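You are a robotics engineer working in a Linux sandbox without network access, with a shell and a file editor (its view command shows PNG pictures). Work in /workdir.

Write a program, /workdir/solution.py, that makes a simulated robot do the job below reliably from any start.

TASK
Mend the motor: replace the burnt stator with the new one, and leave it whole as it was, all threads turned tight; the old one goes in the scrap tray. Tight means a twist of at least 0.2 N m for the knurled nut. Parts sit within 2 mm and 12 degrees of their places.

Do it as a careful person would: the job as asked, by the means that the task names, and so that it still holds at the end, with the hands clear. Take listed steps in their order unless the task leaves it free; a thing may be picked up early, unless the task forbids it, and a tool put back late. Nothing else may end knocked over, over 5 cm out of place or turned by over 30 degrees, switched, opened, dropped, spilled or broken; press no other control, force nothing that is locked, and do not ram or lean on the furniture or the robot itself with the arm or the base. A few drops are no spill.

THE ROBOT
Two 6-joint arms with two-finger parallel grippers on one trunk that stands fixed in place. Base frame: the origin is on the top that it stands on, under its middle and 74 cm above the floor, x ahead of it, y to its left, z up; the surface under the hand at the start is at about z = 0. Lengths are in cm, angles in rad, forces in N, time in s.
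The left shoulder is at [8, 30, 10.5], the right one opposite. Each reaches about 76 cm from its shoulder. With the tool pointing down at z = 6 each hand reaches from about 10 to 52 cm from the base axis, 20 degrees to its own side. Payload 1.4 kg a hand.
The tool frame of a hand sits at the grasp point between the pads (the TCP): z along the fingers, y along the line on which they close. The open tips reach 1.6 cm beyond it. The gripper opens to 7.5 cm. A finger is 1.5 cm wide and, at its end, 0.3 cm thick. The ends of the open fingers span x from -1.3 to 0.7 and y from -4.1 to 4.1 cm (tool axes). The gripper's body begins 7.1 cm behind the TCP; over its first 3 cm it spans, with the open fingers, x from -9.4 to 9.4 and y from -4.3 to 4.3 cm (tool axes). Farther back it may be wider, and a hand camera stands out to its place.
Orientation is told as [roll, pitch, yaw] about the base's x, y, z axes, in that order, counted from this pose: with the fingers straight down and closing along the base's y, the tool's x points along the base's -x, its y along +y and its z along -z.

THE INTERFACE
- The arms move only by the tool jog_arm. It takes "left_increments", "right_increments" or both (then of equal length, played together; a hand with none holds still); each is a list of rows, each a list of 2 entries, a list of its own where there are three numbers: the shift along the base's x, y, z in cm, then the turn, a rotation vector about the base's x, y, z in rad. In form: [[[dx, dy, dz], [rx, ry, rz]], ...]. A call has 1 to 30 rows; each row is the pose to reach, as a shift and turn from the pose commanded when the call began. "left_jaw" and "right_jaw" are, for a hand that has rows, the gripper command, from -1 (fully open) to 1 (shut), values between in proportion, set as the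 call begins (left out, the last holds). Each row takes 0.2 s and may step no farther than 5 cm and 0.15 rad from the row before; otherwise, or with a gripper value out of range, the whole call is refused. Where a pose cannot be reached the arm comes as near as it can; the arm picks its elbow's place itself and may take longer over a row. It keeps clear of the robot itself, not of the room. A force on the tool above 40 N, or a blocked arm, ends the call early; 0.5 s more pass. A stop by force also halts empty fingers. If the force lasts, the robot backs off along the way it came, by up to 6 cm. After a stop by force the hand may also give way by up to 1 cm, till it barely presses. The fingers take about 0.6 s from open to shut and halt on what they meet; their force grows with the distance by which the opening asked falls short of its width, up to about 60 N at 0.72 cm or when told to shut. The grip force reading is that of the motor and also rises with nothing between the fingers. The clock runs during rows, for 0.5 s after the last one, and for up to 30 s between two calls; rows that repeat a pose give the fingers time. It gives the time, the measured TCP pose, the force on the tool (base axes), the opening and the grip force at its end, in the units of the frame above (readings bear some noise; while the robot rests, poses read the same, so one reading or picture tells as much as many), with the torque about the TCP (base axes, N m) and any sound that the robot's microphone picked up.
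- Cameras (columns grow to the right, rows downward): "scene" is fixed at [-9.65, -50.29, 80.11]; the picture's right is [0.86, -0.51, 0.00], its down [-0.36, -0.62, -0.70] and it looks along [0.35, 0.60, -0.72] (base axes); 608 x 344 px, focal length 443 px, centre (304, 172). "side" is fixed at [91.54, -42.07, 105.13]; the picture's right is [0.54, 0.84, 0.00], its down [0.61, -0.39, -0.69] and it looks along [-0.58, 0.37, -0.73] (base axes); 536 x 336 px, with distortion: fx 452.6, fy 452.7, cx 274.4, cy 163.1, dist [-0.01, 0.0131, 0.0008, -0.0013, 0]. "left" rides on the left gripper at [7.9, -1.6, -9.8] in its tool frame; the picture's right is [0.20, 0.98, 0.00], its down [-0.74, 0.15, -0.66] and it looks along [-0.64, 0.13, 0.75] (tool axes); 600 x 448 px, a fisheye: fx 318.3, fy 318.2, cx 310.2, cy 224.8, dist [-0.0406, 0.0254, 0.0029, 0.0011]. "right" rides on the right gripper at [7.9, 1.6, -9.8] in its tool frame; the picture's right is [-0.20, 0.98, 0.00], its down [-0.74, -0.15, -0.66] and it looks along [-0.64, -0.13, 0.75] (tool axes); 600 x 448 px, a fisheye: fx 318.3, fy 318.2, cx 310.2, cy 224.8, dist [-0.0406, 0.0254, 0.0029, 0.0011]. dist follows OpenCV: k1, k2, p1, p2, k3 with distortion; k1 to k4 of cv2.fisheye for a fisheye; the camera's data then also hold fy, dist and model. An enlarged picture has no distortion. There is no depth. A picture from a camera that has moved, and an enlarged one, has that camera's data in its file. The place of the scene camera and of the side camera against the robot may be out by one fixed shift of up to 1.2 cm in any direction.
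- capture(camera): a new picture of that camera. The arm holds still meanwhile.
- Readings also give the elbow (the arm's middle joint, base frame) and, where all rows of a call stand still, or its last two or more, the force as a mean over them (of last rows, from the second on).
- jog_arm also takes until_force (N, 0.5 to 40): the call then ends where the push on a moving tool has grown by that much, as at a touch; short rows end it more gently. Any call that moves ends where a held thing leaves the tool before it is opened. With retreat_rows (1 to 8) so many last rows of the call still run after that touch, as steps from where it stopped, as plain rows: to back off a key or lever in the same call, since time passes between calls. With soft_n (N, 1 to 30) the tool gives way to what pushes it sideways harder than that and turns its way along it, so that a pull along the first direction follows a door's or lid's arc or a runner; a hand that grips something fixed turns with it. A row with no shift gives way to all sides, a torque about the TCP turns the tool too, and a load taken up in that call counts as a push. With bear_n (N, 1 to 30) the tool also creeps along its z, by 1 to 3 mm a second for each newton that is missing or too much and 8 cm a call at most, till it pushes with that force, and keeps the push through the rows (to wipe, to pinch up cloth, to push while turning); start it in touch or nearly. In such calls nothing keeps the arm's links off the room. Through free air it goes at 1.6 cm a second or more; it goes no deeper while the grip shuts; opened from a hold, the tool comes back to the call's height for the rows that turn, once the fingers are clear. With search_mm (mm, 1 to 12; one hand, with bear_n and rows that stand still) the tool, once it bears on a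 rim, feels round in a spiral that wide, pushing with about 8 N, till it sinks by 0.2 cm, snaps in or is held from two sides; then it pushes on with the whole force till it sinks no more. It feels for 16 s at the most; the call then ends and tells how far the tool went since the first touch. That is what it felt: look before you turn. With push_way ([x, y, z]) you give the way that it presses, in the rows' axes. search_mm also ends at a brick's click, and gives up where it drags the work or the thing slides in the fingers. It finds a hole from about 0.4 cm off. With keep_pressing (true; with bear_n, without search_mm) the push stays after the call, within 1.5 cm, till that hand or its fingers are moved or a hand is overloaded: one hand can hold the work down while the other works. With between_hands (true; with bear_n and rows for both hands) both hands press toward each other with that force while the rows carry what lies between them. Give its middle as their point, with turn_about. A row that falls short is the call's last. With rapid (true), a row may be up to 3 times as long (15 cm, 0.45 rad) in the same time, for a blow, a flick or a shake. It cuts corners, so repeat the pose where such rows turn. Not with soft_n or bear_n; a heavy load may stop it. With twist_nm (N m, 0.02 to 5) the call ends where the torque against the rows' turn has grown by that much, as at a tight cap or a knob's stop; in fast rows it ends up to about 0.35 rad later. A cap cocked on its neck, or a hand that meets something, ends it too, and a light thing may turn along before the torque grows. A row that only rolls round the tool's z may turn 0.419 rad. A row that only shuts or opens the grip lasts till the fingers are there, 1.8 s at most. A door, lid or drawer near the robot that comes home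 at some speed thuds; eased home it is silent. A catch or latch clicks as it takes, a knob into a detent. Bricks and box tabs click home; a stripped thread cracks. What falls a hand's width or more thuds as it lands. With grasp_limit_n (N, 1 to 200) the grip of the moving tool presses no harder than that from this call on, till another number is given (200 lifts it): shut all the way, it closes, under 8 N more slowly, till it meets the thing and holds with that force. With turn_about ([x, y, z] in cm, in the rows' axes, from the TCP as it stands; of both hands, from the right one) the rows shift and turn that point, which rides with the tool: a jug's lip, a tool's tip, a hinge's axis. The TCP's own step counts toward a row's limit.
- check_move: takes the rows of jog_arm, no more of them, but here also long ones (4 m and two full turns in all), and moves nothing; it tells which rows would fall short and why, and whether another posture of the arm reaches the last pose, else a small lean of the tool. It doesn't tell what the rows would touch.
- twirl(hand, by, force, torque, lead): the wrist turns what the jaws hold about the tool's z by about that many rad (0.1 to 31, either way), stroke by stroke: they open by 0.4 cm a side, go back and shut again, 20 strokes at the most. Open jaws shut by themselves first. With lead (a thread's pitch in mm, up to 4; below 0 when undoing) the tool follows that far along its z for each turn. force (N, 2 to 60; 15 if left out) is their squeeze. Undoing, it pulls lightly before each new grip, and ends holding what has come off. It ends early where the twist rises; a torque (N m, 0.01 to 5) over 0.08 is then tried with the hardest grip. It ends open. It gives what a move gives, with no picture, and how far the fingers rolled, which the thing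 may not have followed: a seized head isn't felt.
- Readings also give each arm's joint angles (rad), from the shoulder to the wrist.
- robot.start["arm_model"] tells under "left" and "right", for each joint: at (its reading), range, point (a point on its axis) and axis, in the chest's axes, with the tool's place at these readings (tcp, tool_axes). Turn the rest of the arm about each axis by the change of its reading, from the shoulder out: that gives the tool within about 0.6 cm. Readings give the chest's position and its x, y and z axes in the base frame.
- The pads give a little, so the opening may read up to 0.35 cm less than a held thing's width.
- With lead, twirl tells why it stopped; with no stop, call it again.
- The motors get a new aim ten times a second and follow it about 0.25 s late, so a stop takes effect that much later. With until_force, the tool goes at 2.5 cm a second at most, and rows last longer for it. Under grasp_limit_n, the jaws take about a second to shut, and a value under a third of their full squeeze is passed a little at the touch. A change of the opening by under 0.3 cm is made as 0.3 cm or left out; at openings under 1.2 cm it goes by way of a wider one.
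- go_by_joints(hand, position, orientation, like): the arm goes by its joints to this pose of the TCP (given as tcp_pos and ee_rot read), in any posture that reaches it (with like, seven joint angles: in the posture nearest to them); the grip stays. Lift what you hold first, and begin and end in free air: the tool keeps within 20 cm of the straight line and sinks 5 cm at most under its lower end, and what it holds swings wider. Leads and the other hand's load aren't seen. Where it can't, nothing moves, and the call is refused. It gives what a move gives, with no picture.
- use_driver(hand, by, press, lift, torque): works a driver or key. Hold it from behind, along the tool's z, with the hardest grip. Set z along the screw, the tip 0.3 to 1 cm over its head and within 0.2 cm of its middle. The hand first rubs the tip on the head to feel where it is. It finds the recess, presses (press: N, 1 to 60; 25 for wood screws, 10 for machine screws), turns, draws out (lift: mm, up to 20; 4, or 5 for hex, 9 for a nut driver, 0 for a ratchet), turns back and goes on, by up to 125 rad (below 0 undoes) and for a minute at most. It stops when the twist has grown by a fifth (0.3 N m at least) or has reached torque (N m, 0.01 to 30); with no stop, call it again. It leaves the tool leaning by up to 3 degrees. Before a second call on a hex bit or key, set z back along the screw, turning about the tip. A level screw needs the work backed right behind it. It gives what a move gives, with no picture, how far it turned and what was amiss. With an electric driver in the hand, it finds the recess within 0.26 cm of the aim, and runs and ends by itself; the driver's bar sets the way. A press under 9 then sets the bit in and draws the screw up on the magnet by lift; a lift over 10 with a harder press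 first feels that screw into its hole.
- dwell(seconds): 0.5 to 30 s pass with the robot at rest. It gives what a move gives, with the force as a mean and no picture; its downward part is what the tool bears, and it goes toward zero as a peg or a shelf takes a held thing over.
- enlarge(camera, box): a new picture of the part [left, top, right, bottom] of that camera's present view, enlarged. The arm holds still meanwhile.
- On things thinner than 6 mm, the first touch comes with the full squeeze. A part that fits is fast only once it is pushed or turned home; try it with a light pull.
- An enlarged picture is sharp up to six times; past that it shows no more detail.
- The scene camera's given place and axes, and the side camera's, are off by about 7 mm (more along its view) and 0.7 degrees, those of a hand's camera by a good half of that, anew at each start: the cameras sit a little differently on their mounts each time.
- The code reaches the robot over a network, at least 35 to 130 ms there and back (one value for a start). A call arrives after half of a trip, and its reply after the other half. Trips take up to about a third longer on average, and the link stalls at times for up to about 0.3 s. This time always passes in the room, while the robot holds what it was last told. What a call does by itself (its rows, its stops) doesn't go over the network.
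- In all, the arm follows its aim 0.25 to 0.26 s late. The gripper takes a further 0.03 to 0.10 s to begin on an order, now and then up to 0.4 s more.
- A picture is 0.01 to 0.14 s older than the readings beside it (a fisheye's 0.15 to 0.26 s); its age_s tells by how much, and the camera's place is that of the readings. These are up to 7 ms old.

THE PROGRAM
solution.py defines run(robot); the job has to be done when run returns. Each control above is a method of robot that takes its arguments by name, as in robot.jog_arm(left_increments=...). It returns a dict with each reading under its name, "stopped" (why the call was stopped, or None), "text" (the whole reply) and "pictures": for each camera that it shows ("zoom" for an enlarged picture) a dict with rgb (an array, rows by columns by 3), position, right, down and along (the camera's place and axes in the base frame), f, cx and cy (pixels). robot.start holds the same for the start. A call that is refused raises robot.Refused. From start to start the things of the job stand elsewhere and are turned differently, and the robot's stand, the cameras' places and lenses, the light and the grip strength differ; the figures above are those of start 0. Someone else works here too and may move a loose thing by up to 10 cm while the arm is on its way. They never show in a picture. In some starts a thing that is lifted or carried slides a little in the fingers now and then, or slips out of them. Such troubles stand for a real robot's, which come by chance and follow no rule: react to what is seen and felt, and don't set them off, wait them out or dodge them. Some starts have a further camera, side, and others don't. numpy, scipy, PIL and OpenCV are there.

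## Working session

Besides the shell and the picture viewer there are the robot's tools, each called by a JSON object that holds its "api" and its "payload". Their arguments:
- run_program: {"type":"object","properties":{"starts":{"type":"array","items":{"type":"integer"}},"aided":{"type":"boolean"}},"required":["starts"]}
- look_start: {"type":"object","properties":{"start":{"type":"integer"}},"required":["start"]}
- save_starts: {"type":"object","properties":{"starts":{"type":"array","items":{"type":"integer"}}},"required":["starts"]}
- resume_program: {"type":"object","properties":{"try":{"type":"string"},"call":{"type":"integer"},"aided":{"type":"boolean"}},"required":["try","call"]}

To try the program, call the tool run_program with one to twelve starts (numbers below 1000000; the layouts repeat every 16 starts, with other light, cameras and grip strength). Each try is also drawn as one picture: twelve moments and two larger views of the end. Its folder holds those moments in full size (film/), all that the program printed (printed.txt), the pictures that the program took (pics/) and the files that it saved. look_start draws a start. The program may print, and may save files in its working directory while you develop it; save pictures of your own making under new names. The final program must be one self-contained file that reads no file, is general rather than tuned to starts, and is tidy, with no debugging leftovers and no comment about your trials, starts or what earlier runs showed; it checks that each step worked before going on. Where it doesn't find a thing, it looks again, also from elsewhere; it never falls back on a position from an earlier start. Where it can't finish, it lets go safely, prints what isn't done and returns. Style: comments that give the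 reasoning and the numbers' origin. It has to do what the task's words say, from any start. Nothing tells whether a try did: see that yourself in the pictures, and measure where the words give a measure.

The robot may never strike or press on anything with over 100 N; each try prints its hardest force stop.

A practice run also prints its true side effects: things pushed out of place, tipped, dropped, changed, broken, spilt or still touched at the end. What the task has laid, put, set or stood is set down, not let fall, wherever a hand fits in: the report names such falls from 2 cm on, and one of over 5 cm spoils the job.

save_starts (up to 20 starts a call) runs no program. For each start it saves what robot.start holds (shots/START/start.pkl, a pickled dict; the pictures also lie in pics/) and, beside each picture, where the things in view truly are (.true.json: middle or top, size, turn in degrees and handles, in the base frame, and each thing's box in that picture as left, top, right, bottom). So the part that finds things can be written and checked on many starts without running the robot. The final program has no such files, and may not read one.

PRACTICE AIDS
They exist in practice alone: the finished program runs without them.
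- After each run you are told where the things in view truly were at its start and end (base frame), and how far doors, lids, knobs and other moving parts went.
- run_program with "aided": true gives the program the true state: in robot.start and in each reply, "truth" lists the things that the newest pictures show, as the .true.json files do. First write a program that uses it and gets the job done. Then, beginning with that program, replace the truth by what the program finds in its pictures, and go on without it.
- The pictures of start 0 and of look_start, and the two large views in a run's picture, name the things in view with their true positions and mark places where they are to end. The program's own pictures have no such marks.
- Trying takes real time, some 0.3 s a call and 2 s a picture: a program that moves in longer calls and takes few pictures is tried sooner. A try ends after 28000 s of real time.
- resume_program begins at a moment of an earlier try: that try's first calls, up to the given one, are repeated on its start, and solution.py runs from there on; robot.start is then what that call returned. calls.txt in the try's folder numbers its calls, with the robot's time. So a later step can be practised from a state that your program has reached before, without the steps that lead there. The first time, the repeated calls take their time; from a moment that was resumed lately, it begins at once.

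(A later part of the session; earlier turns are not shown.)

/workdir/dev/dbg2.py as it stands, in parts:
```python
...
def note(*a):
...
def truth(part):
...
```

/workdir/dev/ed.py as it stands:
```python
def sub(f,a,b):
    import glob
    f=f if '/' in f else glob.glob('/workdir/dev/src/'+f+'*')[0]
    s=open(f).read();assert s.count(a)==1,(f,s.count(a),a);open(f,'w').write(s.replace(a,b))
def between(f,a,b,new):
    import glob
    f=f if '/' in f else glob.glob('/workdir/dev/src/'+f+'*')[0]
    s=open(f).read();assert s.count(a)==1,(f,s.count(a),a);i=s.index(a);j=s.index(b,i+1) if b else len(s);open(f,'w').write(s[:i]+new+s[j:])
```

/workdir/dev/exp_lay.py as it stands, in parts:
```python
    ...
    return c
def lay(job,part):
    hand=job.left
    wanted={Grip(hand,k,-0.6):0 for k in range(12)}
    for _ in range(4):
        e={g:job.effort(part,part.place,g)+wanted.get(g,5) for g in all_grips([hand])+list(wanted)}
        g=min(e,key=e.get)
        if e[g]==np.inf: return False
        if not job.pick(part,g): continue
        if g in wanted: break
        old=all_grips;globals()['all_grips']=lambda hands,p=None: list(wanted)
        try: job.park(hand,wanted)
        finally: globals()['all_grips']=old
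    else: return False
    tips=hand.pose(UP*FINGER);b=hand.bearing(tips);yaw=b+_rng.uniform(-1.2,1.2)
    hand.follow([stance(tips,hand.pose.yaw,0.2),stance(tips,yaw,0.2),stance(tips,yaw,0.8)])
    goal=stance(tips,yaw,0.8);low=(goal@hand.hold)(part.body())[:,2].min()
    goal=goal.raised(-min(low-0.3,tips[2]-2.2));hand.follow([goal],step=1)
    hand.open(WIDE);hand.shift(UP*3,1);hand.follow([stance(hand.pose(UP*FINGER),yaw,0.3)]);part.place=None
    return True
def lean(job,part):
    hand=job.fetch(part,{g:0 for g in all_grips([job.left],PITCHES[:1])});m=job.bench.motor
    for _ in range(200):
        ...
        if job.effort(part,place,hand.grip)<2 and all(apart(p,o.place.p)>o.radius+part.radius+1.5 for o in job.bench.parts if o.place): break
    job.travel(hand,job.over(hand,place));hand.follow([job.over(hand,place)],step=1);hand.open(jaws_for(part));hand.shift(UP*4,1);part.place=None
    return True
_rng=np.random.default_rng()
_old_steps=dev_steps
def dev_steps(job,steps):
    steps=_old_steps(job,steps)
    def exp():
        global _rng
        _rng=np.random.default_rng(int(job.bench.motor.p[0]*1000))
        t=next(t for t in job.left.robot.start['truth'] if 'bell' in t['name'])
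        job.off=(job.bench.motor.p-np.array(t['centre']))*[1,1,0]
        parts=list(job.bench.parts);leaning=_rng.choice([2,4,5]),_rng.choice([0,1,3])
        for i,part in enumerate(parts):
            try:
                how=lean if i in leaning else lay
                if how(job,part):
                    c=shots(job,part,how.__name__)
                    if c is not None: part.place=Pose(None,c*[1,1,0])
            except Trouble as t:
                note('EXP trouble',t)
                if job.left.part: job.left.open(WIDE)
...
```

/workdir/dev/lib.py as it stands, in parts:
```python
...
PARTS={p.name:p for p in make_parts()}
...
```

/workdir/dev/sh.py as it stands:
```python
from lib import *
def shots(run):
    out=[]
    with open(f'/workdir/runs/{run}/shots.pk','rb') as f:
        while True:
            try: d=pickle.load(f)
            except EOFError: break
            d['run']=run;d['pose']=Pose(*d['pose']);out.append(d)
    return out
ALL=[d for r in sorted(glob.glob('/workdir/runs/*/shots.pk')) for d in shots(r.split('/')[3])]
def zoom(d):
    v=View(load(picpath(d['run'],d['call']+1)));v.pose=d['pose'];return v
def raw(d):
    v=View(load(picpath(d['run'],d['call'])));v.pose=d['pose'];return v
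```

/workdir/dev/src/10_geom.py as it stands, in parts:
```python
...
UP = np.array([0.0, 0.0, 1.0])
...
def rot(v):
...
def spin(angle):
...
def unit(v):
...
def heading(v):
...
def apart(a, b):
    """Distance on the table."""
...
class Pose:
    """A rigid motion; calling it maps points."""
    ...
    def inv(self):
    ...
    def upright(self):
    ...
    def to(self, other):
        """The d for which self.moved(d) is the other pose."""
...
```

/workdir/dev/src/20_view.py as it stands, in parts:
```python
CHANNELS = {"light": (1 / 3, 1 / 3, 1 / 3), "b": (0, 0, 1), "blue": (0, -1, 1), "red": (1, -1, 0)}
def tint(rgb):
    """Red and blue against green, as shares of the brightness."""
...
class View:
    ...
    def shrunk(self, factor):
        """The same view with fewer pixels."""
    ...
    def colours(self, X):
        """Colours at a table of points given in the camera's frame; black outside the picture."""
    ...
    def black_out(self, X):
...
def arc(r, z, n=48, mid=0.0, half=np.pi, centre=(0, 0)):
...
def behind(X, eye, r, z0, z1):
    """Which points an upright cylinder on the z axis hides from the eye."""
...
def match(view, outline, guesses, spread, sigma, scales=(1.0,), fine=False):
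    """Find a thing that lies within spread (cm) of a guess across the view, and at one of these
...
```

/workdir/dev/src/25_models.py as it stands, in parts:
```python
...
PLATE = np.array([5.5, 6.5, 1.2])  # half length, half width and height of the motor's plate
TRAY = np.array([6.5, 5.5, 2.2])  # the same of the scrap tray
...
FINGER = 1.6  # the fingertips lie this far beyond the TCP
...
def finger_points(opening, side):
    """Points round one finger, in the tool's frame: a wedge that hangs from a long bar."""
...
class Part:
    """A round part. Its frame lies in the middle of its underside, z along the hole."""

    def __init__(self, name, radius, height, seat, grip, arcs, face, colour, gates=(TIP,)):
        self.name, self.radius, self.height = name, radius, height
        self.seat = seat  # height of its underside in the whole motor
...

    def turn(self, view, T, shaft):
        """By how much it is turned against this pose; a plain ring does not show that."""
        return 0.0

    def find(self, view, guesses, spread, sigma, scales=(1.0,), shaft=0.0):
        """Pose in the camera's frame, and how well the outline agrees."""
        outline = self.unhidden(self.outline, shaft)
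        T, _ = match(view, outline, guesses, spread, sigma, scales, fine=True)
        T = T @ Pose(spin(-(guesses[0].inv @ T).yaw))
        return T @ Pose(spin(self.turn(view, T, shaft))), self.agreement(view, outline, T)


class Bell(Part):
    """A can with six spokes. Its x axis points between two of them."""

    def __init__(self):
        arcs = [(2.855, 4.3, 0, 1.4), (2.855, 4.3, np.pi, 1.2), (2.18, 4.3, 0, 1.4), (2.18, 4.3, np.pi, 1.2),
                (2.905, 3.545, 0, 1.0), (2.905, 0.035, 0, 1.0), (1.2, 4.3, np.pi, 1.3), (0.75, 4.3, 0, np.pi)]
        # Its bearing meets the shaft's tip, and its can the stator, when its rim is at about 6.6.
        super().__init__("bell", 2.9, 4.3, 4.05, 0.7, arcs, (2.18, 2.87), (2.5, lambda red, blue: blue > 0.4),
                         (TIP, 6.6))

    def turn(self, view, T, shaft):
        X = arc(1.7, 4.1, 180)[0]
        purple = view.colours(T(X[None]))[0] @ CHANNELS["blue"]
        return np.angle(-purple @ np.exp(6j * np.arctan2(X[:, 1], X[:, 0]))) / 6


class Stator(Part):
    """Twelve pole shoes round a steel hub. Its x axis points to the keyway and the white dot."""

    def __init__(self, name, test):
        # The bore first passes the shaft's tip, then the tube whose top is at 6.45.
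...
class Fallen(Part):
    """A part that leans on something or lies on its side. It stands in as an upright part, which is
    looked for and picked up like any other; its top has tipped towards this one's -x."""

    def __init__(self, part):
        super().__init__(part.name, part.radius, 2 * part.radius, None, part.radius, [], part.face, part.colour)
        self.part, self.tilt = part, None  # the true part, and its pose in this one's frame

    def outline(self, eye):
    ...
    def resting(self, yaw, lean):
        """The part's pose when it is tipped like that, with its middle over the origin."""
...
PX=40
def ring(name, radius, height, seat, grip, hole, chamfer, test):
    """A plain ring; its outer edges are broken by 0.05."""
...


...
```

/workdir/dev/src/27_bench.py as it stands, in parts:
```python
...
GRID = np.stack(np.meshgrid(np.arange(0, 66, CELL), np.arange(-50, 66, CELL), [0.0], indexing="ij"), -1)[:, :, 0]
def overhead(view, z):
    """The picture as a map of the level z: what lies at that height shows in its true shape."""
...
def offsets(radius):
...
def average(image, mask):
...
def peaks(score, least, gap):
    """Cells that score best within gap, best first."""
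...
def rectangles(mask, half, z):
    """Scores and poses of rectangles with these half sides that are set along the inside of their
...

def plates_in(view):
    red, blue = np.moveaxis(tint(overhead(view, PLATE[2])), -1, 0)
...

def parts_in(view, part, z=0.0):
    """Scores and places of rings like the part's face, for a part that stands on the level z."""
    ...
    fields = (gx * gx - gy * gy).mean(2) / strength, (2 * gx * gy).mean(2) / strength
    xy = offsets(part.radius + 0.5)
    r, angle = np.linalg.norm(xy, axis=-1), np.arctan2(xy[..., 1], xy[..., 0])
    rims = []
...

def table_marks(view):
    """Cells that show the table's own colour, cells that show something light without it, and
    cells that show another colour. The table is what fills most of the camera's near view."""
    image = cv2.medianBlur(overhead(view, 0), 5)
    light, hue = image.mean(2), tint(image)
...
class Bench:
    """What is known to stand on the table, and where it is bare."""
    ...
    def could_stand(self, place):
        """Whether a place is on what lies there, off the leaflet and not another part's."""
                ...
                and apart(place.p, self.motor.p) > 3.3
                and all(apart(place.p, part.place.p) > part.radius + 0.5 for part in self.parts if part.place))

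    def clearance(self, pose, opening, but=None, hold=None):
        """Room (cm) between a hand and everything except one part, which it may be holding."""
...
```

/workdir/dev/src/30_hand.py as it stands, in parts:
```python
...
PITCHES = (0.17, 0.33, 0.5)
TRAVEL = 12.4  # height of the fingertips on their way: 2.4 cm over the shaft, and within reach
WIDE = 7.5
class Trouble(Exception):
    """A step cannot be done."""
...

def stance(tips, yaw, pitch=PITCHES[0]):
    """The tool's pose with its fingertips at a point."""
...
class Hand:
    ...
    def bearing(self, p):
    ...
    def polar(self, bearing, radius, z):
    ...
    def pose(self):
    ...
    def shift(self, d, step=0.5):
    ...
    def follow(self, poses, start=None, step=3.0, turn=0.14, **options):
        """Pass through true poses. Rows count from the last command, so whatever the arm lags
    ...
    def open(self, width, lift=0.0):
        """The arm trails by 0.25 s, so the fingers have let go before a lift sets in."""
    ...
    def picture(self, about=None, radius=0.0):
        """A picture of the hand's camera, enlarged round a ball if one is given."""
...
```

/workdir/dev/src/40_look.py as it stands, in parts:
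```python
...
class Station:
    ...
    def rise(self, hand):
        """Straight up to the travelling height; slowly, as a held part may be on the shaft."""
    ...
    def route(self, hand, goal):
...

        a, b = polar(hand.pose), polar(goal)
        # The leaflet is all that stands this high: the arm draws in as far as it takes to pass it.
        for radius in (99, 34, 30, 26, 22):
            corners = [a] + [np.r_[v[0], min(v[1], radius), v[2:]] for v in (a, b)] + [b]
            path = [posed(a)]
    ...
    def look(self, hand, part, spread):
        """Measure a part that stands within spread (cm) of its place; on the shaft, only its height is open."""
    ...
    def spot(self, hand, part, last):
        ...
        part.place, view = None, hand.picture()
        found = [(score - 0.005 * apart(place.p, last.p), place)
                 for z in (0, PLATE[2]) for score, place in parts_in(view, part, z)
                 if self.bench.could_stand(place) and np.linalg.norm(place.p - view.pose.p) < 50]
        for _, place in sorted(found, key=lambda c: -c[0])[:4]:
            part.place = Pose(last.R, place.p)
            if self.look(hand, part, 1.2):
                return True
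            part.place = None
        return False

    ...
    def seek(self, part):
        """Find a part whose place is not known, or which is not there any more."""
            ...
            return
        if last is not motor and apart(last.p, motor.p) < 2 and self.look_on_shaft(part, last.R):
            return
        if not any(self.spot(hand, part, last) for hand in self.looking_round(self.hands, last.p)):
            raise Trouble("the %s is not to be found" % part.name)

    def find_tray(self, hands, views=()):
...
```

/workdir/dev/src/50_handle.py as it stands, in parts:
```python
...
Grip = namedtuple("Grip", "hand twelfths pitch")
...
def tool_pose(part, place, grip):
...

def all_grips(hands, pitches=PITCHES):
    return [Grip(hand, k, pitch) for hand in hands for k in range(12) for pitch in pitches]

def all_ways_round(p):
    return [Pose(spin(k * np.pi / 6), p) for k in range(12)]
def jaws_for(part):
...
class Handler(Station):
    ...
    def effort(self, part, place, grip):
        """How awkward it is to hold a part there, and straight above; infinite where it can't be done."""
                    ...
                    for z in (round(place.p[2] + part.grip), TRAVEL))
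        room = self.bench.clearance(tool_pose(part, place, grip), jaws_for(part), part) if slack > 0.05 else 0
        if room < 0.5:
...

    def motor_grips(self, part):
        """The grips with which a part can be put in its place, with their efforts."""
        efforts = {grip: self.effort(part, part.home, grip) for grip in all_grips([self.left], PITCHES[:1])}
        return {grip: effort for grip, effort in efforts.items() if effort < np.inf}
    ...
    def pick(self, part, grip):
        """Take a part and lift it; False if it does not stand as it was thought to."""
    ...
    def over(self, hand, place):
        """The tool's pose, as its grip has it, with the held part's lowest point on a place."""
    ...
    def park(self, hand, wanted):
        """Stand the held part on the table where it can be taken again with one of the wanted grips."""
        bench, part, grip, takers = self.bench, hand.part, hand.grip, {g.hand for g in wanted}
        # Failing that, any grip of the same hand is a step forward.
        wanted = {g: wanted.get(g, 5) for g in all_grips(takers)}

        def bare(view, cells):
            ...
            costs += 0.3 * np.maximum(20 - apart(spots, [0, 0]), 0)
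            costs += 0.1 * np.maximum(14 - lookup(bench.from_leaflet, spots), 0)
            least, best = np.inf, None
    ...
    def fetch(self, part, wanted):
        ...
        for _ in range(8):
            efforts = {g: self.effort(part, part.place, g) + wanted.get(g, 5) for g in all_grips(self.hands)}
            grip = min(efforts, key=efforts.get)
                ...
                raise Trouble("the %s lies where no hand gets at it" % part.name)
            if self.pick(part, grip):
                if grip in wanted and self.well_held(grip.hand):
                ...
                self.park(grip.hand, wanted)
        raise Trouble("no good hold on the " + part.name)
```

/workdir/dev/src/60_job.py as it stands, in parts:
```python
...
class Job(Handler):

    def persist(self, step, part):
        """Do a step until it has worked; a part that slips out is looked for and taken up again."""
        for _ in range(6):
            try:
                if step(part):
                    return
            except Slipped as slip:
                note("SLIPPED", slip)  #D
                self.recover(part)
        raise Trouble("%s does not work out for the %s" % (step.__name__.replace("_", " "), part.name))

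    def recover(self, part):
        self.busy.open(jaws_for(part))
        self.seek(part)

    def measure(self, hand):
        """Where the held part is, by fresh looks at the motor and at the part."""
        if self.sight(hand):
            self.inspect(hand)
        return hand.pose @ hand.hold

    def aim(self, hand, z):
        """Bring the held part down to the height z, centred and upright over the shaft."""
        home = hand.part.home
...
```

View /workdir/pics/a.png

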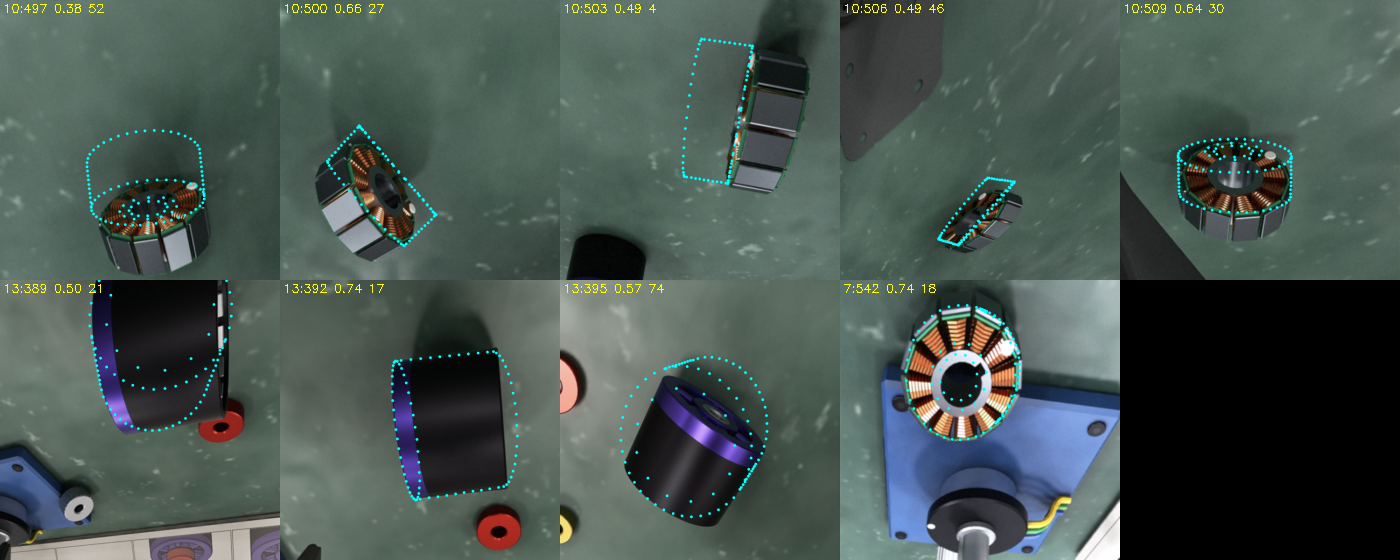

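```bash
cd /workdir/dev; cat > e4.py <<'E'
from ed import *
between('25','''    def find(self, view, guesses, spread, sigma, scales=(1.0,), shaft=0.0):
        part, ground''','def ring(name','''    def find(self, view, guesses, spread, sigma, scales=(1.0,), shaft=0.0):
        part, ground = self.part, guesses[0]
        starts = [ground @ self.resting(2 * np.pi * k / n, lean)
                  for lean, n in ((0.35, 8), (0.7, 12), (1.15, 16), (np.pi / 2, 24)) for k in range(n)]
        # The cylinder is true to about 4 % of its radius, which is made one pixel.
        coarse = view.shrunk(25 / part.radius * ground.p[2] / view.f[0])
        T, agreement = match(coarse, self.outline, starts, spread, (0.7, 0.3, 0.01))
        # Where both ends look alike, the top is the one that is higher or else faces the camera.
        T = max(T, T @ Pose(rot([np.pi, 0, 0]), UP * part.height),
                key=lambda P: part.topness(view, P) + 0.01 * P.R[:, 2] @ (ground.R[:, 2] - unit(P.p)))
        self.raw = T  #D
        seen = ground.inv @ T
        middle = self.resting(0, seen.lean)(UP * part.height / 2)
        yaw = heading(-seen.R[:, 2]) if np.sin(seen.lean) > 0.25 else 0
        stand = Pose(spin(yaw), seen(UP * part.height / 2) - middle)
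        # So plain an outline agrees with clutter more easily than the part's own does.
        agreement -= 0.1
        if agreement > 0.6:
            self.tilt, self.height = stand.inv @ seen, 2 * middle[2]
            self.grip = middle[2] - (0.7 if self.lying() else 0.35)
        return ground @ stand, agreement

    def lying(self):
        """Whether it would not fall back on its underside; the bell tips over at 0.85 rad."""
        return self.tilt.lean > 0.8


''')
sub('25','''    def find(self, view, guesses, spread, sigma, scales=(1.0,), shaft=0.0):
        """Pose in the camera''','''    def topness(self, view, T):
        """How much the end that is the top in this pose looks like it."""
        return 0.0

    def find(self, view, guesses, spread, sigma, scales=(1.0,), shaft=0.0):
        """Pose in the camera''')
sub('25','''        return np.angle(-purple @ np.exp(6j * np.arctan2(X[:, 1], X[:, 0]))) / 6
''','''        return np.angle(-purple @ np.exp(6j * np.arctan2(X[:, 1], X[:, 0]))) / 6

    def topness(self, view, T):
        """The can is black but for a purple band round its top."""
        return np.median(view.colours(T(arc(2.9, 3.95, 20, heading(T.inv.p), 0.8)[0][None]))[0] @ CHANNELS["blue"])
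''')
between('25','''    def turn(self, view, T, shaft):
        """The key's side''','''    def find(self, view, guesses, spread, sigma, scales=(1.0,), shaft=0.0):
        first''','''    def whiteness(self, view, T):
        """At 180 places round the top: how white a patch of the dot's size is all over."""
        X = np.array([arc(2.045, 2.19, 180, np.pi, centre=c)[0] for c in arc(0.14, 0, 6)[0]])
        return np.sort(view.colours(T(X)).min(2), axis=0)[:3].mean(0)

    def turn(self, view, T, shaft):
        """The key's side is where the dot is and the hub, at the keyway, is dark. The shaft's tip
        is white too, so what lies behind it is left out."""
        dot = self.whiteness(view, T)
        if shaft > self.height:
            dot *= ~behind(arc(2.045, 2.19, 180, np.pi)[0], T.inv.p, 0.55, self.height, shaft + 0.2)
        keyway = view.colours(T(arc(0.93, 2.2, 180, np.pi)[0][None]))[0].mean(1)
        return ((dot - 0.5 * keyway).argmax() + 0.5) * np.pi / 90

    def topness(self, view, T):
        """Only the top has the dot, which shows unless the face is seen edge on."""
        dot = self.whiteness(view, T)
        self.dot = (dot.max(), np.percentile(dot, 85), unit(T.inv.p - UP * self.height)[2])  #D
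        return (dot.max() - np.percentile(dot, 85) - 50) * (unit(T.inv.p - UP * self.height)[2] > 0.35)

''')
sub('27','''def table_marks(view):
    """Cells that show the table's own colour, cells that show something light without it, and
    cells that show another colour. The table is what fills most of the camera's near view."""
    image = cv2.medianBlur(overhead(view, 0), 5)''','''def table_marks(view, z=0.0):
    """Cells that show the table's own colour, cells that show something light without it, and
    cells that show another colour. The table is what fills most of the camera's near view."""
    image = cv2.medianBlur(overhead(view, z), 5)''')
between('27','def plates_in(view):','def parts_in','''def plate_blue(view, z):
    red, blue = np.moveaxis(tint(overhead(view, z)), -1, 0)
    return (blue > 0.15) & (red < 0)


def tray_red(view, z):
    red, blue = np.moveaxis(tint(overhead(view, z)), -1, 0)
    return (red > 0.5) & (blue > -0.25)


def plates_in(view):
    return rectangles(plate_blue(view, PLATE[2]), PLATE[:2], 0)


def trays_in(view):
    return rectangles(tray_red(view, TRAY[2] - 0.5), TRAY[:2], 0)


''')
sub('27','''    def clearance(self''','''    def lumps(self, view, part, z):
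        """Scores and places of blobs as wide as a part on the level z that are not table, plate or tray."""
        middle = z + 0.9 * part.radius
        ground = (table_marks(view, middle)[0] | plate_blue(view, middle) | (overhead(view, middle).max(2) == 0)
                  | tray_red(view, middle) & (apart(GRID, self.tray.p) < 11))
        r = np.linalg.norm(offsets(2.2 * part.radius), axis=-1) / part.radius
        score = average(~ground, r < 0.9) - average(~ground, (r > 1.5) & (r < 2.2))
        return [(score[c], Pose(None, GRID[c] + UP * z)) for c in peaks(score, 0.3, 2)]

    def clearance(self''')
E
python3 e4.py; cat > f2.py <<'E'
from sh import *
ims=[];rows=[]
for d in ALL:
    t=d['truth']
    if not t or t['tilt']<5: continue
    v=raw(d);P=PARTS[d['name']];F=Fallen(P);c=d['c'];mount=Pose(*d['mount'])
    for s in(-1,1): v.black_out(mount(finger_points(d['opening'],s)))
    parts=[]
    for n,p in d['others']: q=copy(PARTS[n]);q.place=Pose(None,p);parts.append(q)
    b=Bench(parts,[]);b.motor=Pose(*d['motor']);b.tray=Pose(*d['tray'])
    import zlib
    b.from_leaflet=pickle.loads(zlib.decompress(open(f"/workdir/runs/{d['run']}/state1.pk",'rb').read()))['maps']['from_leaflet'].astype(np.float32)
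    found=[(s-0.005*apart(p.p,c),p) for z in(0,1.2) for s,p in b.lumps(v,F,z) if b.could_stand(p) and np.linalg.norm(p.p-v.pose.p)<50]
    found.sort(key=lambda f:-f[0])
    hit=[(i,round(float(s),2),round(float(apart(p.p,c)),1)) for i,(s,p) in enumerate(found) if apart(p.p,c)<2.5]
    out=''
    if hit:
        z=zoom(d);T,a=F.find(z,[z.pose.inv@found[hit[0][0]][1]],1.2,None);W=z.pose@F.raw
        out=f"a {a:.2f} lean {np.degrees(W.lean):.0f}/{t['tilt']} head {np.degrees(heading(W.R[:,2])):.0f}"
        if 'stator' in d['name']:
            P.topness(z,F.raw);d1=P.dot;P.topness(z,F.raw@Pose(rot([np.pi,0,0]),UP*2.2));out+=' dot '+str(np.array(max(d1,P.dot,key=lambda x:x[2])))
    print(d['run'][9:],d['call'],d['name'][:6],d['kind'][:4],len(found),hit[:1],out)
E
python3 f2.py
```

```text
10 302 nut over 20 [(4, 0.75, 0.3)] a 0.76 lean 39/39 head -91
10 305 nut over 11 [(0, 0.93, 0.4)] a 0.73 lean 38/39 head -88
10 308 nut over 12 [(0, 0.86, 0.4)] a 0.64 lean 41/39 head -89
10 311 nut over 17 [(1, 0.69, 0.3)] a 0.76 lean 38/39 head -90
10 314 nut look 14 [(0, 0.92, 0.5)] a 0.76 lean 38/39 head -89
10 317 nut look 9 [(3, 0.51, 1.0)] a 0.66 lean 38/39 head -89
10 497 new st over 22 [] 
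10 500 new st over 4 [] 
10 503 new st over 41 [] 
10 506 new st look 6 [(0, 0.73, 2.3)] a 0.69 lean 97/90 head -50 dot [162.52  22.78   0.58]
10 509 new st look 5 [(0, 0.87, 2.3)] a 0.75 lean 92/90 head -55 dot [164.46  25.91   0.72]
13 319 nut over 14 [(2, 0.91, 0.6)] a 0.76 lean 36/38 head 89
13 322 nut over 3 [(0, 0.82, 0.3)] a 0.80 lean 38/38 head 92
13 325 nut over 75 [(0, 0.95, 0.6)] a 0.67 lean 31/38 head 126
13 328 nut over 15 [(0, 0.94, 0.9)] a 0.74 lean 37/38 head 91
13 331 nut look 43 [(0, 0.98, 0.4)] a 0.80 lean 36/38 head 88
13 334 nut look 62 [(0, 0.81, 1.4)] a 0.76 lean 35/38 head 90
13 383 bell over 6 [] 
13 386 bell over 2 [] 
13 389 bell over 9 [(0, 0.96, 1.4)] a 0.46 lean 137/90 head 173
13 392 bell look 17 [(0, 0.93, 1.3)] a 0.90 lean 90/90 head -95
13 395 bell look 6 [] 
13 440 new st over 9 [(0, 0.75, 0.9)] a 0.67 lean 25/27 head -91 dot [201.65  36.89   0.74]
13 443 new st over 9 [(0, 0.91, 0.5)] a 0.74 lean 23/27 head -130 dot [225.83  46.14   0.99]
13 447 new st over 9 [(1, 0.69, 0.1)] a 0.75 lean 27/27 head -89 dot [251.68  67.36   0.34]
13 450 new st over 11 [(0, 0.84, 1.3)] a 0.73 lean 25/27 head -87 dot [227.08  39.82   0.66]
13 453 new st look 6 [(0, 0.94, 1.1)] a 0.76 lean 27/27 head -93 dot [240.55  42.99   0.82]
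13 456 new st look 14 [(0, 0.85, 0.4)] a 0.66 lean 146/27 head 89 dot [69.77 43.78  0.76]
3 383 collar over 37 [(0, 0.99, 0.0)] a 0.79 lean 35/37 head 89
3 386 collar over 15 [(0, 0.98, 0.6)] a 0.82 lean 36/37 head 90
3 389 collar over 66 [(0, 0.92, 0.6)] a 0.90 lean 38/37 head 104
3 392 collar over 75 [(0, 1.0, 0.5)] a 0.83 lean 36/37 head 91
3 395 collar look 71 [(0, 0.94, 0.6)] a 0.90 lean 41/37 head 103
3 398 collar look 35 [(0, 0.99, 0.6)] a 0.79 lean 35/37 head 88
3 422 bell over 6 [(0, 0.98, 1.4)] a 0.85 lean 91/90 head -90
3 425 bell over 3 [(0, 0.98, 1.8)] a 0.86 lean 91/90 head -90
3 428 bell over 9 [(0, 0.98, 0.8)] a 0.76 lean 90/90 head -90
3 431 bell over 3 [(0, 0.89, 2.1)] a 0.81 lean 84/90 head -92
3 434 bell look 7 [(0, 0.99, 0.2)] a 0.89 lean 93/90 head -87
3 437 bell look 2 [(0, 0.79, 0.4)] a 0.75 lean 92/90 head -90
3 521 spacer over 3 [(0, 0.98, 1.0)] a 0.80 lean 91/90 head -65
3 524 spacer over 15 [(0, 0.99, 1.4)] a 0.80 lean 90/90 head -65
3 527 spacer over 14 [(0, 0.75, 0.5)] a 0.76 lean 87/90 head -69
3 530 spacer over 17 [(0, 0.99, 1.6)] a 0.80 lean 94/90 head -64
3 533 spacer look 35 [(0, 0.99, 1.1)] a 0.79 lean 92/90 head -66
3 536 spacer look 19 [(0, 0.96, 1.8)] a 0.79 lean 94/90 head -65
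3 560 burnt  over 16 [(0, 0.92, 0.4)] a 0.69 lean 22/20 head -97 dot [182.82  27.85   0.76]
3 563 burnt  over 6 [(0, 0.97, 0.5)] a 0.78 lean 22/20 head -83 dot [182.85  28.36   0.88]
3 566 burnt  over 7 [(0, 0.76, 0.3)] a 0.72 lean 20/20 head -88 dot [198.08  49.33   0.46]
3 569 burnt  over 8 [(0, 0.94, 0.9)] a 0.71 lean 20/20 head -89 dot [183.89  32.87   0.66]
3 572 burnt  look 7 [(0, 0.93, 0.6)] a 0.78 lean 22/20 head -89 dot [200.78  33.48   0.73]
3 575 burnt  look 25 [(0, 0.82, 0.4)] a 0.69 lean 21/20 head -95 dot [189.98  40.4    0.63]
3 631 new st over 5 [(3, 0.49, 0.7)] a 0.79 lean 91/90 head 143 dot [155.31  86.72   0.14]
3 634 new st over 5 [(3, 0.58, 1.4)] a 0.74 lean 89/90 head -37 dot [79.29 54.41  0.32]
3 637 new st over 53 [(0, 0.88, 1.0)] a 0.78 lean 91/90 head 141 dot [131.02  16.74   0.6 ]
3 640 new st over 10 [(3, 0.44, 1.6)] a 0.66 lean 87/90 head 143 dot [136.43 102.33   0.01]
3 643 new st look 4 [(0, 0.59, 1.5)] a 0.72 lean 90/90 head -34 dot [98.36 66.31  0.3 ]
3 646 new st look 7 [(0, 0.78, 0.5)] a 0.66 lean 86/90 head 147 dot [137.63  66.68   0.47]
7 357 nut over 17 [(0, 0.8, 0.5)] a 0.79 lean 34/35 head -91
7 362 nut over 12 [(0, 0.96, 0.3)] a 0.73 lean 33/35 head -89
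7 365 nut over 11 [(0, 0.9, 0.6)] a 0.83 lean 36/35 head -89
7 368 nut over 14 [(0, 0.86, 0.9)] a 0.76 lean 32/35 head -90
7 371 nut look 8 [(1, 0.76, 0.3)] a 0.76 lean 33/35 head -91
7 374 nut look 12 [(0, 0.83, 0.8)] a 0.74 lean 36/35 head -88
7 397 collar over 15 [(0, 0.92, 0.2)] a 0.85 lean 89/90 head -132
7 400 collar over 12 [(0, 1.0, 0.7)] a 0.85 lean 91/90 head -132
7 403 collar over 86 [(0, 0.88, 0.5)] a 0.86 lean 91/90 head 47
7 407 collar over 25 [(0, 1.0, 0.7)] a 0.83 lean 91/90 head -132
7 410 collar look 25 [(0, 0.88, 0.5)] a 0.81 lean 90/90 head 48
7 413 collar look 26 [(0, 0.86, 0.6)] a 0.85 lean 89/90 head -132
7 441 bell over 3 [(0, 0.99, 0.8)] a 0.89 lean 90/90 head -90
7 444 bell over 10 [(0, 0.94, 1.8)] a 0.87 lean 91/90 head -91
7 447 bell over 7 [(0, 0.91, 1.4)] a 0.53 lean 53/90 head 133
7 450 bell over 25 [] 
7 453 bell look 9 [(0, 0.98, 1.0)] a 0.90 lean 91/90 head -90
7 456 bell look 12 [(0, 0.97, 0.1)] a 0.90 lean 91/90 head -90
7 493 burnt  over 13 [(0, 0.81, 0.4)] a 0.68 lean 88/90 head 134 dot [121.58  42.74   0.46]
7 496 burnt  over 14 [(0, 0.61, 0.6)] a 0.71 lean 88/90 head 130 dot [137.62  87.5    0.2 ]
7 499 burnt  over 8 [(1, 0.61, 1.7)] a 0.81 lean 86/90 head 130 dot [121.84 100.43   0.19]
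7 502 burnt  over 69 [(0, 0.81, 1.3)] a 0.72 lean 88/90 head 130 dot [202.51  28.73   0.61]
7 505 burnt  look 8 [(3, 0.5, 0.9)] a 0.78 lean 88/90 head 130 dot [154.16  94.34   0.15]
7 508 burnt  look 26 [(0, 0.73, 0.2)] a 0.79 lean 88/90 head 131 dot [200.66  35.92   0.41]
7 536 new st over 18 [(0, 0.95, 0.4)] a 0.65 lean 23/20 head 89 dot [196.3   61.89   0.86]
7 539 new st over 11 [(0, 0.81, 0.7)] a 0.64 lean 26/20 head -143 dot [172.    62.1    0.99]
7 542 new st over 19 [(0, 0.97, 0.5)] a 0.66 lean 38/20 head 108 dot [242.01 102.8    0.98]
7 545 new st over 14 [(0, 0.85, 0.6)] a 0.73 lean 22/20 head 88 dot [207.79  73.95   0.63]
7 548 new st look 6 [(0, 0.96, 0.2)] a 0.68 lean 20/20 head 92 dot [227.49  65.52   0.83]
7 552 new st look 13 [(0, 0.95, 0.2)] a 0.69 lean 26/20 head 74 dot [227.26  64.32   0.83]
```

```bash
cd /workdir/dev; cat > e5.py <<'E'
from ed import *
between('25','''        part, ground = self.part, guesses[0]
''','''        # Where both ends''','''        part, ground = self.part, guesses[0]
        # Seen along its axis, its lean is easily mistaken; so one that has been found is kept to.
        tilts = [self.tilt] if self.tilt else [self.resting(2 * np.pi * k / n, lean) for lean, n in
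                                               ((0.35, 8), (0.7, 12), (1.15, 16), (np.pi / 2, 24)) for k in range(n)]
        # The cylinder is true to about 4 % of its radius, which is made one pixel.
        coarse = view.shrunk(25 / part.radius * ground.p[2] / view.f[0])
        T, agreement = match(coarse, self.outline, [ground @ tilt for tilt in tilts], spread + 0.3 * part.radius,
                             (0.7, 0.02 if self.tilt else 0.3, 0.01), scales if self.tilt else [1])
''')
between('25','''        yaw = heading(-seen.R[:, 2])''','''    def lying''','''        yaw = heading(-seen.R[:, 2])
        stand = Pose(spin(yaw * (np.sin(seen.lean) * abs(yaw) > 0.1)), seen(UP * part.height / 2) - middle)
        # So plain an outline agrees with clutter more easily than the part's own does.
        self.tilt = stand.inv @ seen if agreement > 0.7 else None
        if self.tilt:
            self.height, self.grip = 2 * middle[2], middle[2] - (0.7 if self.lying() else 0.35)
        note("  fallen", agreement, np.degrees(seen.lean))  #D
        return ground @ stand, agreement - 0.1

''')
sub('25','''        self.raw = T  #D
''','')
sub('25','''        self.dot = (dot.max(), np.percentile(dot, 85), unit(T.inv.p - UP * self.height)[2])  #D
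''','')
sub('25','[2] > 0.35)','[2] > 0.4)')
sub('25','''    """A round part. Its frame lies in the middle of its underside, z along the hole."""
''','''    """A round part. Its frame lies in the middle of its underside, z along the hole."""

    twelfths = range(12)  # the ways round that it can be gripped
''')
sub('25','''its top has tipped towards this one's -x."""
''','''its top has tipped towards this one's -x."""

    twelfths = (0, 6)  # the pads go on the axis that it has tipped about
''')
sub('27','''for part in self.parts if part.place))''','''
                        for part in self.parts if part.place and part.place is not place))''')
sub('27','part.radius + 0.5 \n','part.radius + 0.5\n')
sub('30','''def stance(''','''class Missing(Trouble):
    """A part does not stand anywhere."""


def stance(''')
sub('30','''TRAVEL = 12.4''','''STEEP = 0.6  # at this lean, either way, the gripper's body comes down as low as the fingertips
TRAVEL = 12.4''')
sub('40','''        a, b = polar(hand.pose), polar(goal)
''','''        def eased(v, radius=99):
            # Only an outward lean of the usual size is within reach all the way.
            return np.r_[v[0], min(v[1], radius), v[2:5], np.clip(v[5], -PITCHES[-1], -0.1), v[6]]

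        a, b = polar(hand.pose), eased(polar(goal))
''')
sub('40','corners = [a] + [np.r_[v[0], min(v[1], radius), v[2:]] for v in (a, b)] + [b]','corners = [a, eased(a, radius), eased(b, radius), b]')
sub('40','''        found = [(score - 0.005 * apart(place.p, last.p), place)
                 for z in (0, PLATE[2]) for score, place in parts_in(view, part, z)
''','''        search = self.bench.lumps if isinstance(part, Fallen) else parts_in
        found = [(score - 0.005 * apart(place.p, last.p), place)
                 for z in (0, PLATE[2]) for score, place in search(view, part, z)
''')
sub('40','''            if self.look(hand, part, 1.2):
                return True
            part.place = None
''','''            if self.look(hand, part, 1.2) and self.bench.could_stand(part.place):
                return True
            part.place = None
''')
sub('40','if last is not motor and apart(last.p, motor.p) < 2 and','if part.seat and last is not motor and apart(last.p, motor.p) < 2 and')
sub('40','''            raise Trouble("the %s is not to be found" % part.name)
''','''            part.place = last
            raise Missing("the %s is not to be found" % part.name)
''')
between('50','def all_grips','def all_ways','''def all_grips(part, hands, pitches=PITCHES):
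    return [Grip(hand, k, pitch) for hand in hands for k in part.twelfths for pitch in pitches]


def or_any(wanted, part, hands):
    """Wanted grips with their efforts, and all others at the price of setting the part down once more."""
    return {**dict.fromkeys(all_grips(part, hands), 5), **wanted}


''')
between('50','''        room = self.bench.clearance(tool_pose''','''    def motor_grips''','''        room = self.bench.clearance(tool_pose(part, place, grip), jaws_for(part), part) if slack > 0.05 else -1
        # The hand's shape is drawn 2 to 3 mm too large; that is used only where nothing else will do.
        if room < -0.25:
            return np.inf
        return (0.25 * turn ** 2 + 3 * abs(grip.pitch - PITCHES[0])
                + 4 * max(0, 0.25 - slack) + 0.6 * max(0, 2.5 - room) + 15 * max(0, 0.5 - room))

    def best_grip(self, part, wanted):
        efforts = {g: self.effort(part, part.place, g) + then for g, then in or_any(wanted, part, self.hands).items()}
        if min(efforts.values()) == np.inf:
            raise Trouble("the %s lies where no hand gets at it" % part.name)
        return min(efforts, key=efforts.get)

''')
sub('50','all_grips([self.left], PITCHES[:1])','all_grips(part, [self.left], PITCHES[:1])')
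sub('50','''        # Failing that, any grip of the same hand is a step forward.
        wanted = {g: wanted.get(g, 5) for g in all_grips(takers)}
''','''        wanted = or_any(wanted, part, takers)
''')
between('50','''            efforts = {g: self.effort(part, part.place, g) + wanted.get''','''            if self.pick(part, grip):''','''            grip = self.best_grip(part, wanted)
''')
sub('50','''        raise Trouble("no good hold on the " + part.name)
''','''        raise Trouble("no good hold on the " + part.name)

    def stand_up(self, part):
        """Find a part that has fallen over and stand it on the table. One that lies on its side is
        turned from the hand's steepest lean to the opposite one; it settles by itself from there."""
        fallen = Fallen(part)
        fallen.place, part.place = part.place, None
        self.seek(fallen)
        for _ in range(8):
            steep = {Grip(hand, 0, STEEP): 0 for hand in self.hands if fallen.lying()}
            hand, _, _ = grip = self.best_grip(fallen, steep)
            if not self.pick(fallen, grip):
                continue
            if steep and grip not in steep:
                self.park(hand, steep)
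                continue
            hand.part, hand.hold = part, hand.hold @ fallen.tilt
            hand.grip = Grip(hand, 0, -STEEP) if steep else grip
            return self.park(hand, dict.fromkeys(all_grips(part, [hand]), 0))
        raise Trouble("the %s does not get on its feet again" % part.name)
''')
sub('60','all_grips([hand])','all_grips(self.burnt, [hand])')
between('60','    def persist(','    def recover','''    def persist(self, step, part):
        """Do a step until it has worked; a part that slips out or falls over is got back first."""
        remedy = None
        for _ in range(9):
            try:
                if remedy:
                    remedy(part)
                remedy = None
                if step(part):
                    return
            except Slipped as slip:  #D
                note("SLIPPED", slip)  #D
                remedy = self.recover  #D
            except Slipped:
                remedy = self.recover
            except Missing:
                note("MISSING", part.name)  #D
                if remedy == self.stand_up and not part.place:
                    raise
                remedy = self.stand_up
        raise Trouble("%s does not work out for the %s" % (step.__name__.replace("_", " "), part.name))

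''')
E
python3 e5.py
python3 - <<'E'
s=open('/workdir/dev/exp_lay.py').read()
i=s.index('def lay(');j=s.index('_rng=np.random.default_rng()\n')
s=s[i:j].replace("all_grips([hand])+list(wanted)","all_grips(part,[hand])+list(wanted)").replace("all_grips([job.left]","all_grips(part,[job.left]")
s=s.replace("        old=all_grips;globals()['all_grips']=lambda hands,p=None: list(wanted)\n        try: job.park(hand,wanted)\n        finally: globals()['all_grips']=old\n","        job.park(hand,wanted)\n")
s=s.replace("hand.open(WIDE);hand.shift(UP*3,1);hand.follow([stance(hand.pose(UP*FINGER),yaw,0.3)]);part.place=None","part.place=(hand.pose@hand.hold).upright();hand.open(WIDE);hand.shift(UP*3,1);hand.follow([stance(hand.pose(UP*FINGER),yaw,0.3)])")
s=s.replace("hand.open(jaws_for(part));hand.shift(UP*4,1);part.place=None","part.place=place;hand.open(jaws_for(part));hand.shift(UP*4,1)")
s=s.replace("b=hand.bearing(tips);yaw=b+_rng.uniform(-1.2,1.2)","b=hand.bearing(tips);yaw=b+_rng.uniform(-1.5,1.5)")
s='\n'+s+'''
_old_steps=dev_steps
def dev_steps(job,steps):
    global _rng
    steps=_old_steps(job,steps);out=[]
    _rng=np.random.default_rng(int(abs(job.left.read.p[0])*1000))
    def upset(part):
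        how=lean if _rng.random()<0.35 else lay
        def do(part):
            ok=how(job,part);job.rise(job.left);job.left.picture();note('LAID',how.__name__,part.name,ok,truth(part));return True
        job.persist(do,part)
    for s in steps:
        if s[0].startswith(('put','screw the')) and _rng.random()<0.55:
            part=s[1].args[1];out.append(('upset '+part.name,partial(upset,part)))
        out.append(s)
    return out
'''
open('/workdir/dev/exp_upset.py','w').write(s)
E
EXP=exp_upset python3 build.py dev
```

```text
1908 lines
```

{"api": "run_program", "payload": {"starts": [3,7,13,2], "aided": true}}

```text
start 3: the program ran to its end; ended at 1955 s after 1363 calls; force stops 0; side effects: none; picture: runs/024_start3/film.png
truly, at the start (base frame, cm): new stator middle [44.8, 28.4, 1.1], turned -99.0 degrees; brass spacer middle [36.0, 18.0, 7.0], turned -90.0 degrees; purple rotor bell middle [36.0, 18.0, 6.1], turned -90.0 degrees; red collar middle [36.0, 18.0, 8.7], turned -90.0 degrees; knurled nut middle [36.0, 18.0, 9.8], turned -90.0 degrees; burnt stator middle [36.0, 18.0, 5.4], turned -90.0 degrees; mend scrap top [28.9, -17.6, 0.4], turned -77.0 degrees; scrap tray middle [28.9, -17.6, 1.1], turned -77.0 degrees; leaflet middle [61.2, 24.4, 13.3], turned -90.0 degrees
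truly, at the end (base frame, cm): new stator middle [36.0, 18.0, 5.4], turned -91.0 degrees; brass spacer middle [36.0, 18.0, 7.0], turned -2.0 degrees; purple rotor bell middle [36.0, 17.9, 6.1], turned -152.0 degrees; red collar middle [36.0, 18.0, 8.7], turned 25.0 degrees; knurled nut middle [36.0, 18.0, 9.8], turned -126.0 degrees; burnt stator middle [28.9, -17.8, 1.5], turned -149.0 degrees; mend scrap top [28.9, -17.6, 0.4], turned -77.0 degrees; scrap tray middle [28.9, -17.6, 1.1], turned -77.0 degrees; leaflet middle [61.2, 24.4, 13.3], turned -90.0 degrees

start 7: the program ran to its end; ended at 1610 s after 1314 calls; force stops 0; side effects: none; picture: runs/024_start7/film.png
truly, at the start (base frame, cm): new stator middle [28.0, -3.6, 1.1], turned 121.0 degrees; purple rotor bell middle [36.0, 8.0, 6.1], turned -90.0 degrees; red collar middle [36.0, 8.0, 8.7], turned -90.0 degrees; knurled nut middle [36.0, 8.0, 9.8], turned -90.0 degrees; burnt stator middle [36.0, 8.0, 5.4], turned -90.0 degrees; mend scrap top [37.9, -26.4, 0.4], turned -70.0 degrees; scrap tray middle [37.9, -26.4, 1.1], turned -70.0 degrees; leaflet middle [54.0, 21.8, 13.3], turned -89.0 degrees
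truly, at the end (base frame, cm): new stator middle [36.0, 8.0, 5.4], turned -90.0 degrees; brass spacer middle [36.0, 8.0, 7.0], turned -70.0 degrees; purple rotor bell middle [36.0, 8.0, 6.1], turned -93.0 degrees; red collar middle [36.0, 8.0, 8.7], turned -5.0 degrees; knurled nut middle [36.0, 8.0, 9.8], turned -121.0 degrees; burnt stator middle [38.1, -26.8, 1.5], turned 180.0 degrees; mend scrap top [37.9, -26.4, 0.4], turned -70.0 degrees; scrap tray middle [37.9, -26.4, 1.1], turned -70.0 degrees; leaflet middle [54.0, 21.8, 13.3], turned -89.0 degrees

start 13: the program ran to its end; ended at 1549 s after 1164 calls; force stops 0; side effects: none; picture: runs/024_start13/film.png
truly, at the start (base frame, cm): new stator middle [36.8, 8.7, 1.1], turned -120.0 degrees; brass spacer middle [36.0, 23.0, 7.0], turned -90.0 degrees; purple rotor bell middle [36.0, 23.0, 6.1], turned -90.0 degrees; red collar middle [36.0, 23.0, 8.7], turned -90.0 degrees; knurled nut middle [36.0, 23.0, 9.8], turned -90.0 degrees; burnt stator middle [36.0, 23.0, 5.4], turned -90.0 degrees; mend scrap top [23.2, -7.2, 0.4], turned -92.0 degrees; leaflet middle [55.1, 32.4, 13.3], turned -89.0 degrees; scrap tray middle [23.2, -7.2, 1.1], turned -92.0 degrees
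truly, at the end (base frame, cm): new stator middle [36.0, 23.0, 5.4], turned -90.0 degrees; brass spacer middle [36.0, 23.0, 7.0], turned -92.0 degrees; purple rotor bell middle [36.0, 23.0, 6.1], turned 27.0 degrees; red collar middle [36.0, 23.0, 8.7], turned -95.0 degrees; knurled nut middle [36.0, 23.0, 9.8], turned 82.0 degrees; burnt stator middle [23.5, -7.3, 1.5], turned 180.0 degrees; mend scrap top [23.2, -7.2, 0.4], turned -92.0 degrees; leaflet middle [55.1, 32.4, 13.3], turned -89.0 degrees; scrap tray middle [23.2, -7.2, 1.1], turned -92.0 degrees

start 2: the program ran to its end; ended at 1052 s after 788 calls; force stops 0; side effects: none; picture: runs/024_start2/film.png
truly, at the start (base frame, cm): new stator middle [37.8, 5.7, 1.1], turned -178.0 degrees; brass spacer middle [36.0, 18.0, 7.0], turned -90.0 degrees; purple rotor bell middle [36.0, 18.0, 6.1], turned -90.0 degrees; red collar middle [36.0, 18.0, 8.7], turned -90.0 degrees; knurled nut middle [36.0, 18.0, 9.8], turned -90.0 degrees; burnt stator middle [36.0, 18.0, 5.4], turned -90.0 degrees; mend scrap top [35.7, -16.4, 0.4], turned -79.0 degrees; leaflet middle [57.1, 33.0, 13.3], turned -93.0 degrees; scrap tray middle [35.7, -16.4, 1.1], turned -79.0 degrees
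truly, at the end (base frame, cm): new stator middle [36.0, 18.0, 5.4], turned -91.0 degrees; purple rotor bell middle [36.0, 18.0, 6.2], turned -89.0 degrees; red collar middle [32.3, 39.1, 1.3], turned -13.0 degrees; knurled nut middle [33.7, 32.1, 0.7], turned -85.0 degrees; burnt stator middle [35.7, -16.4, 1.5], turned -150.0 degrees; mend scrap top [35.7, -16.4, 0.4], turned -79.0 degrees; scrap tray middle [35.7, -16.4, 1.1], turned -79.0 degrees; leaflet middle [57.1, 33.0, 13.3], turned -93.0 degrees
Stopped: the collar lies where no hand gets at it. Not done: put on the collar; upset nut; screw the nut on tight; see that the burnt stator is still in the tray.
```

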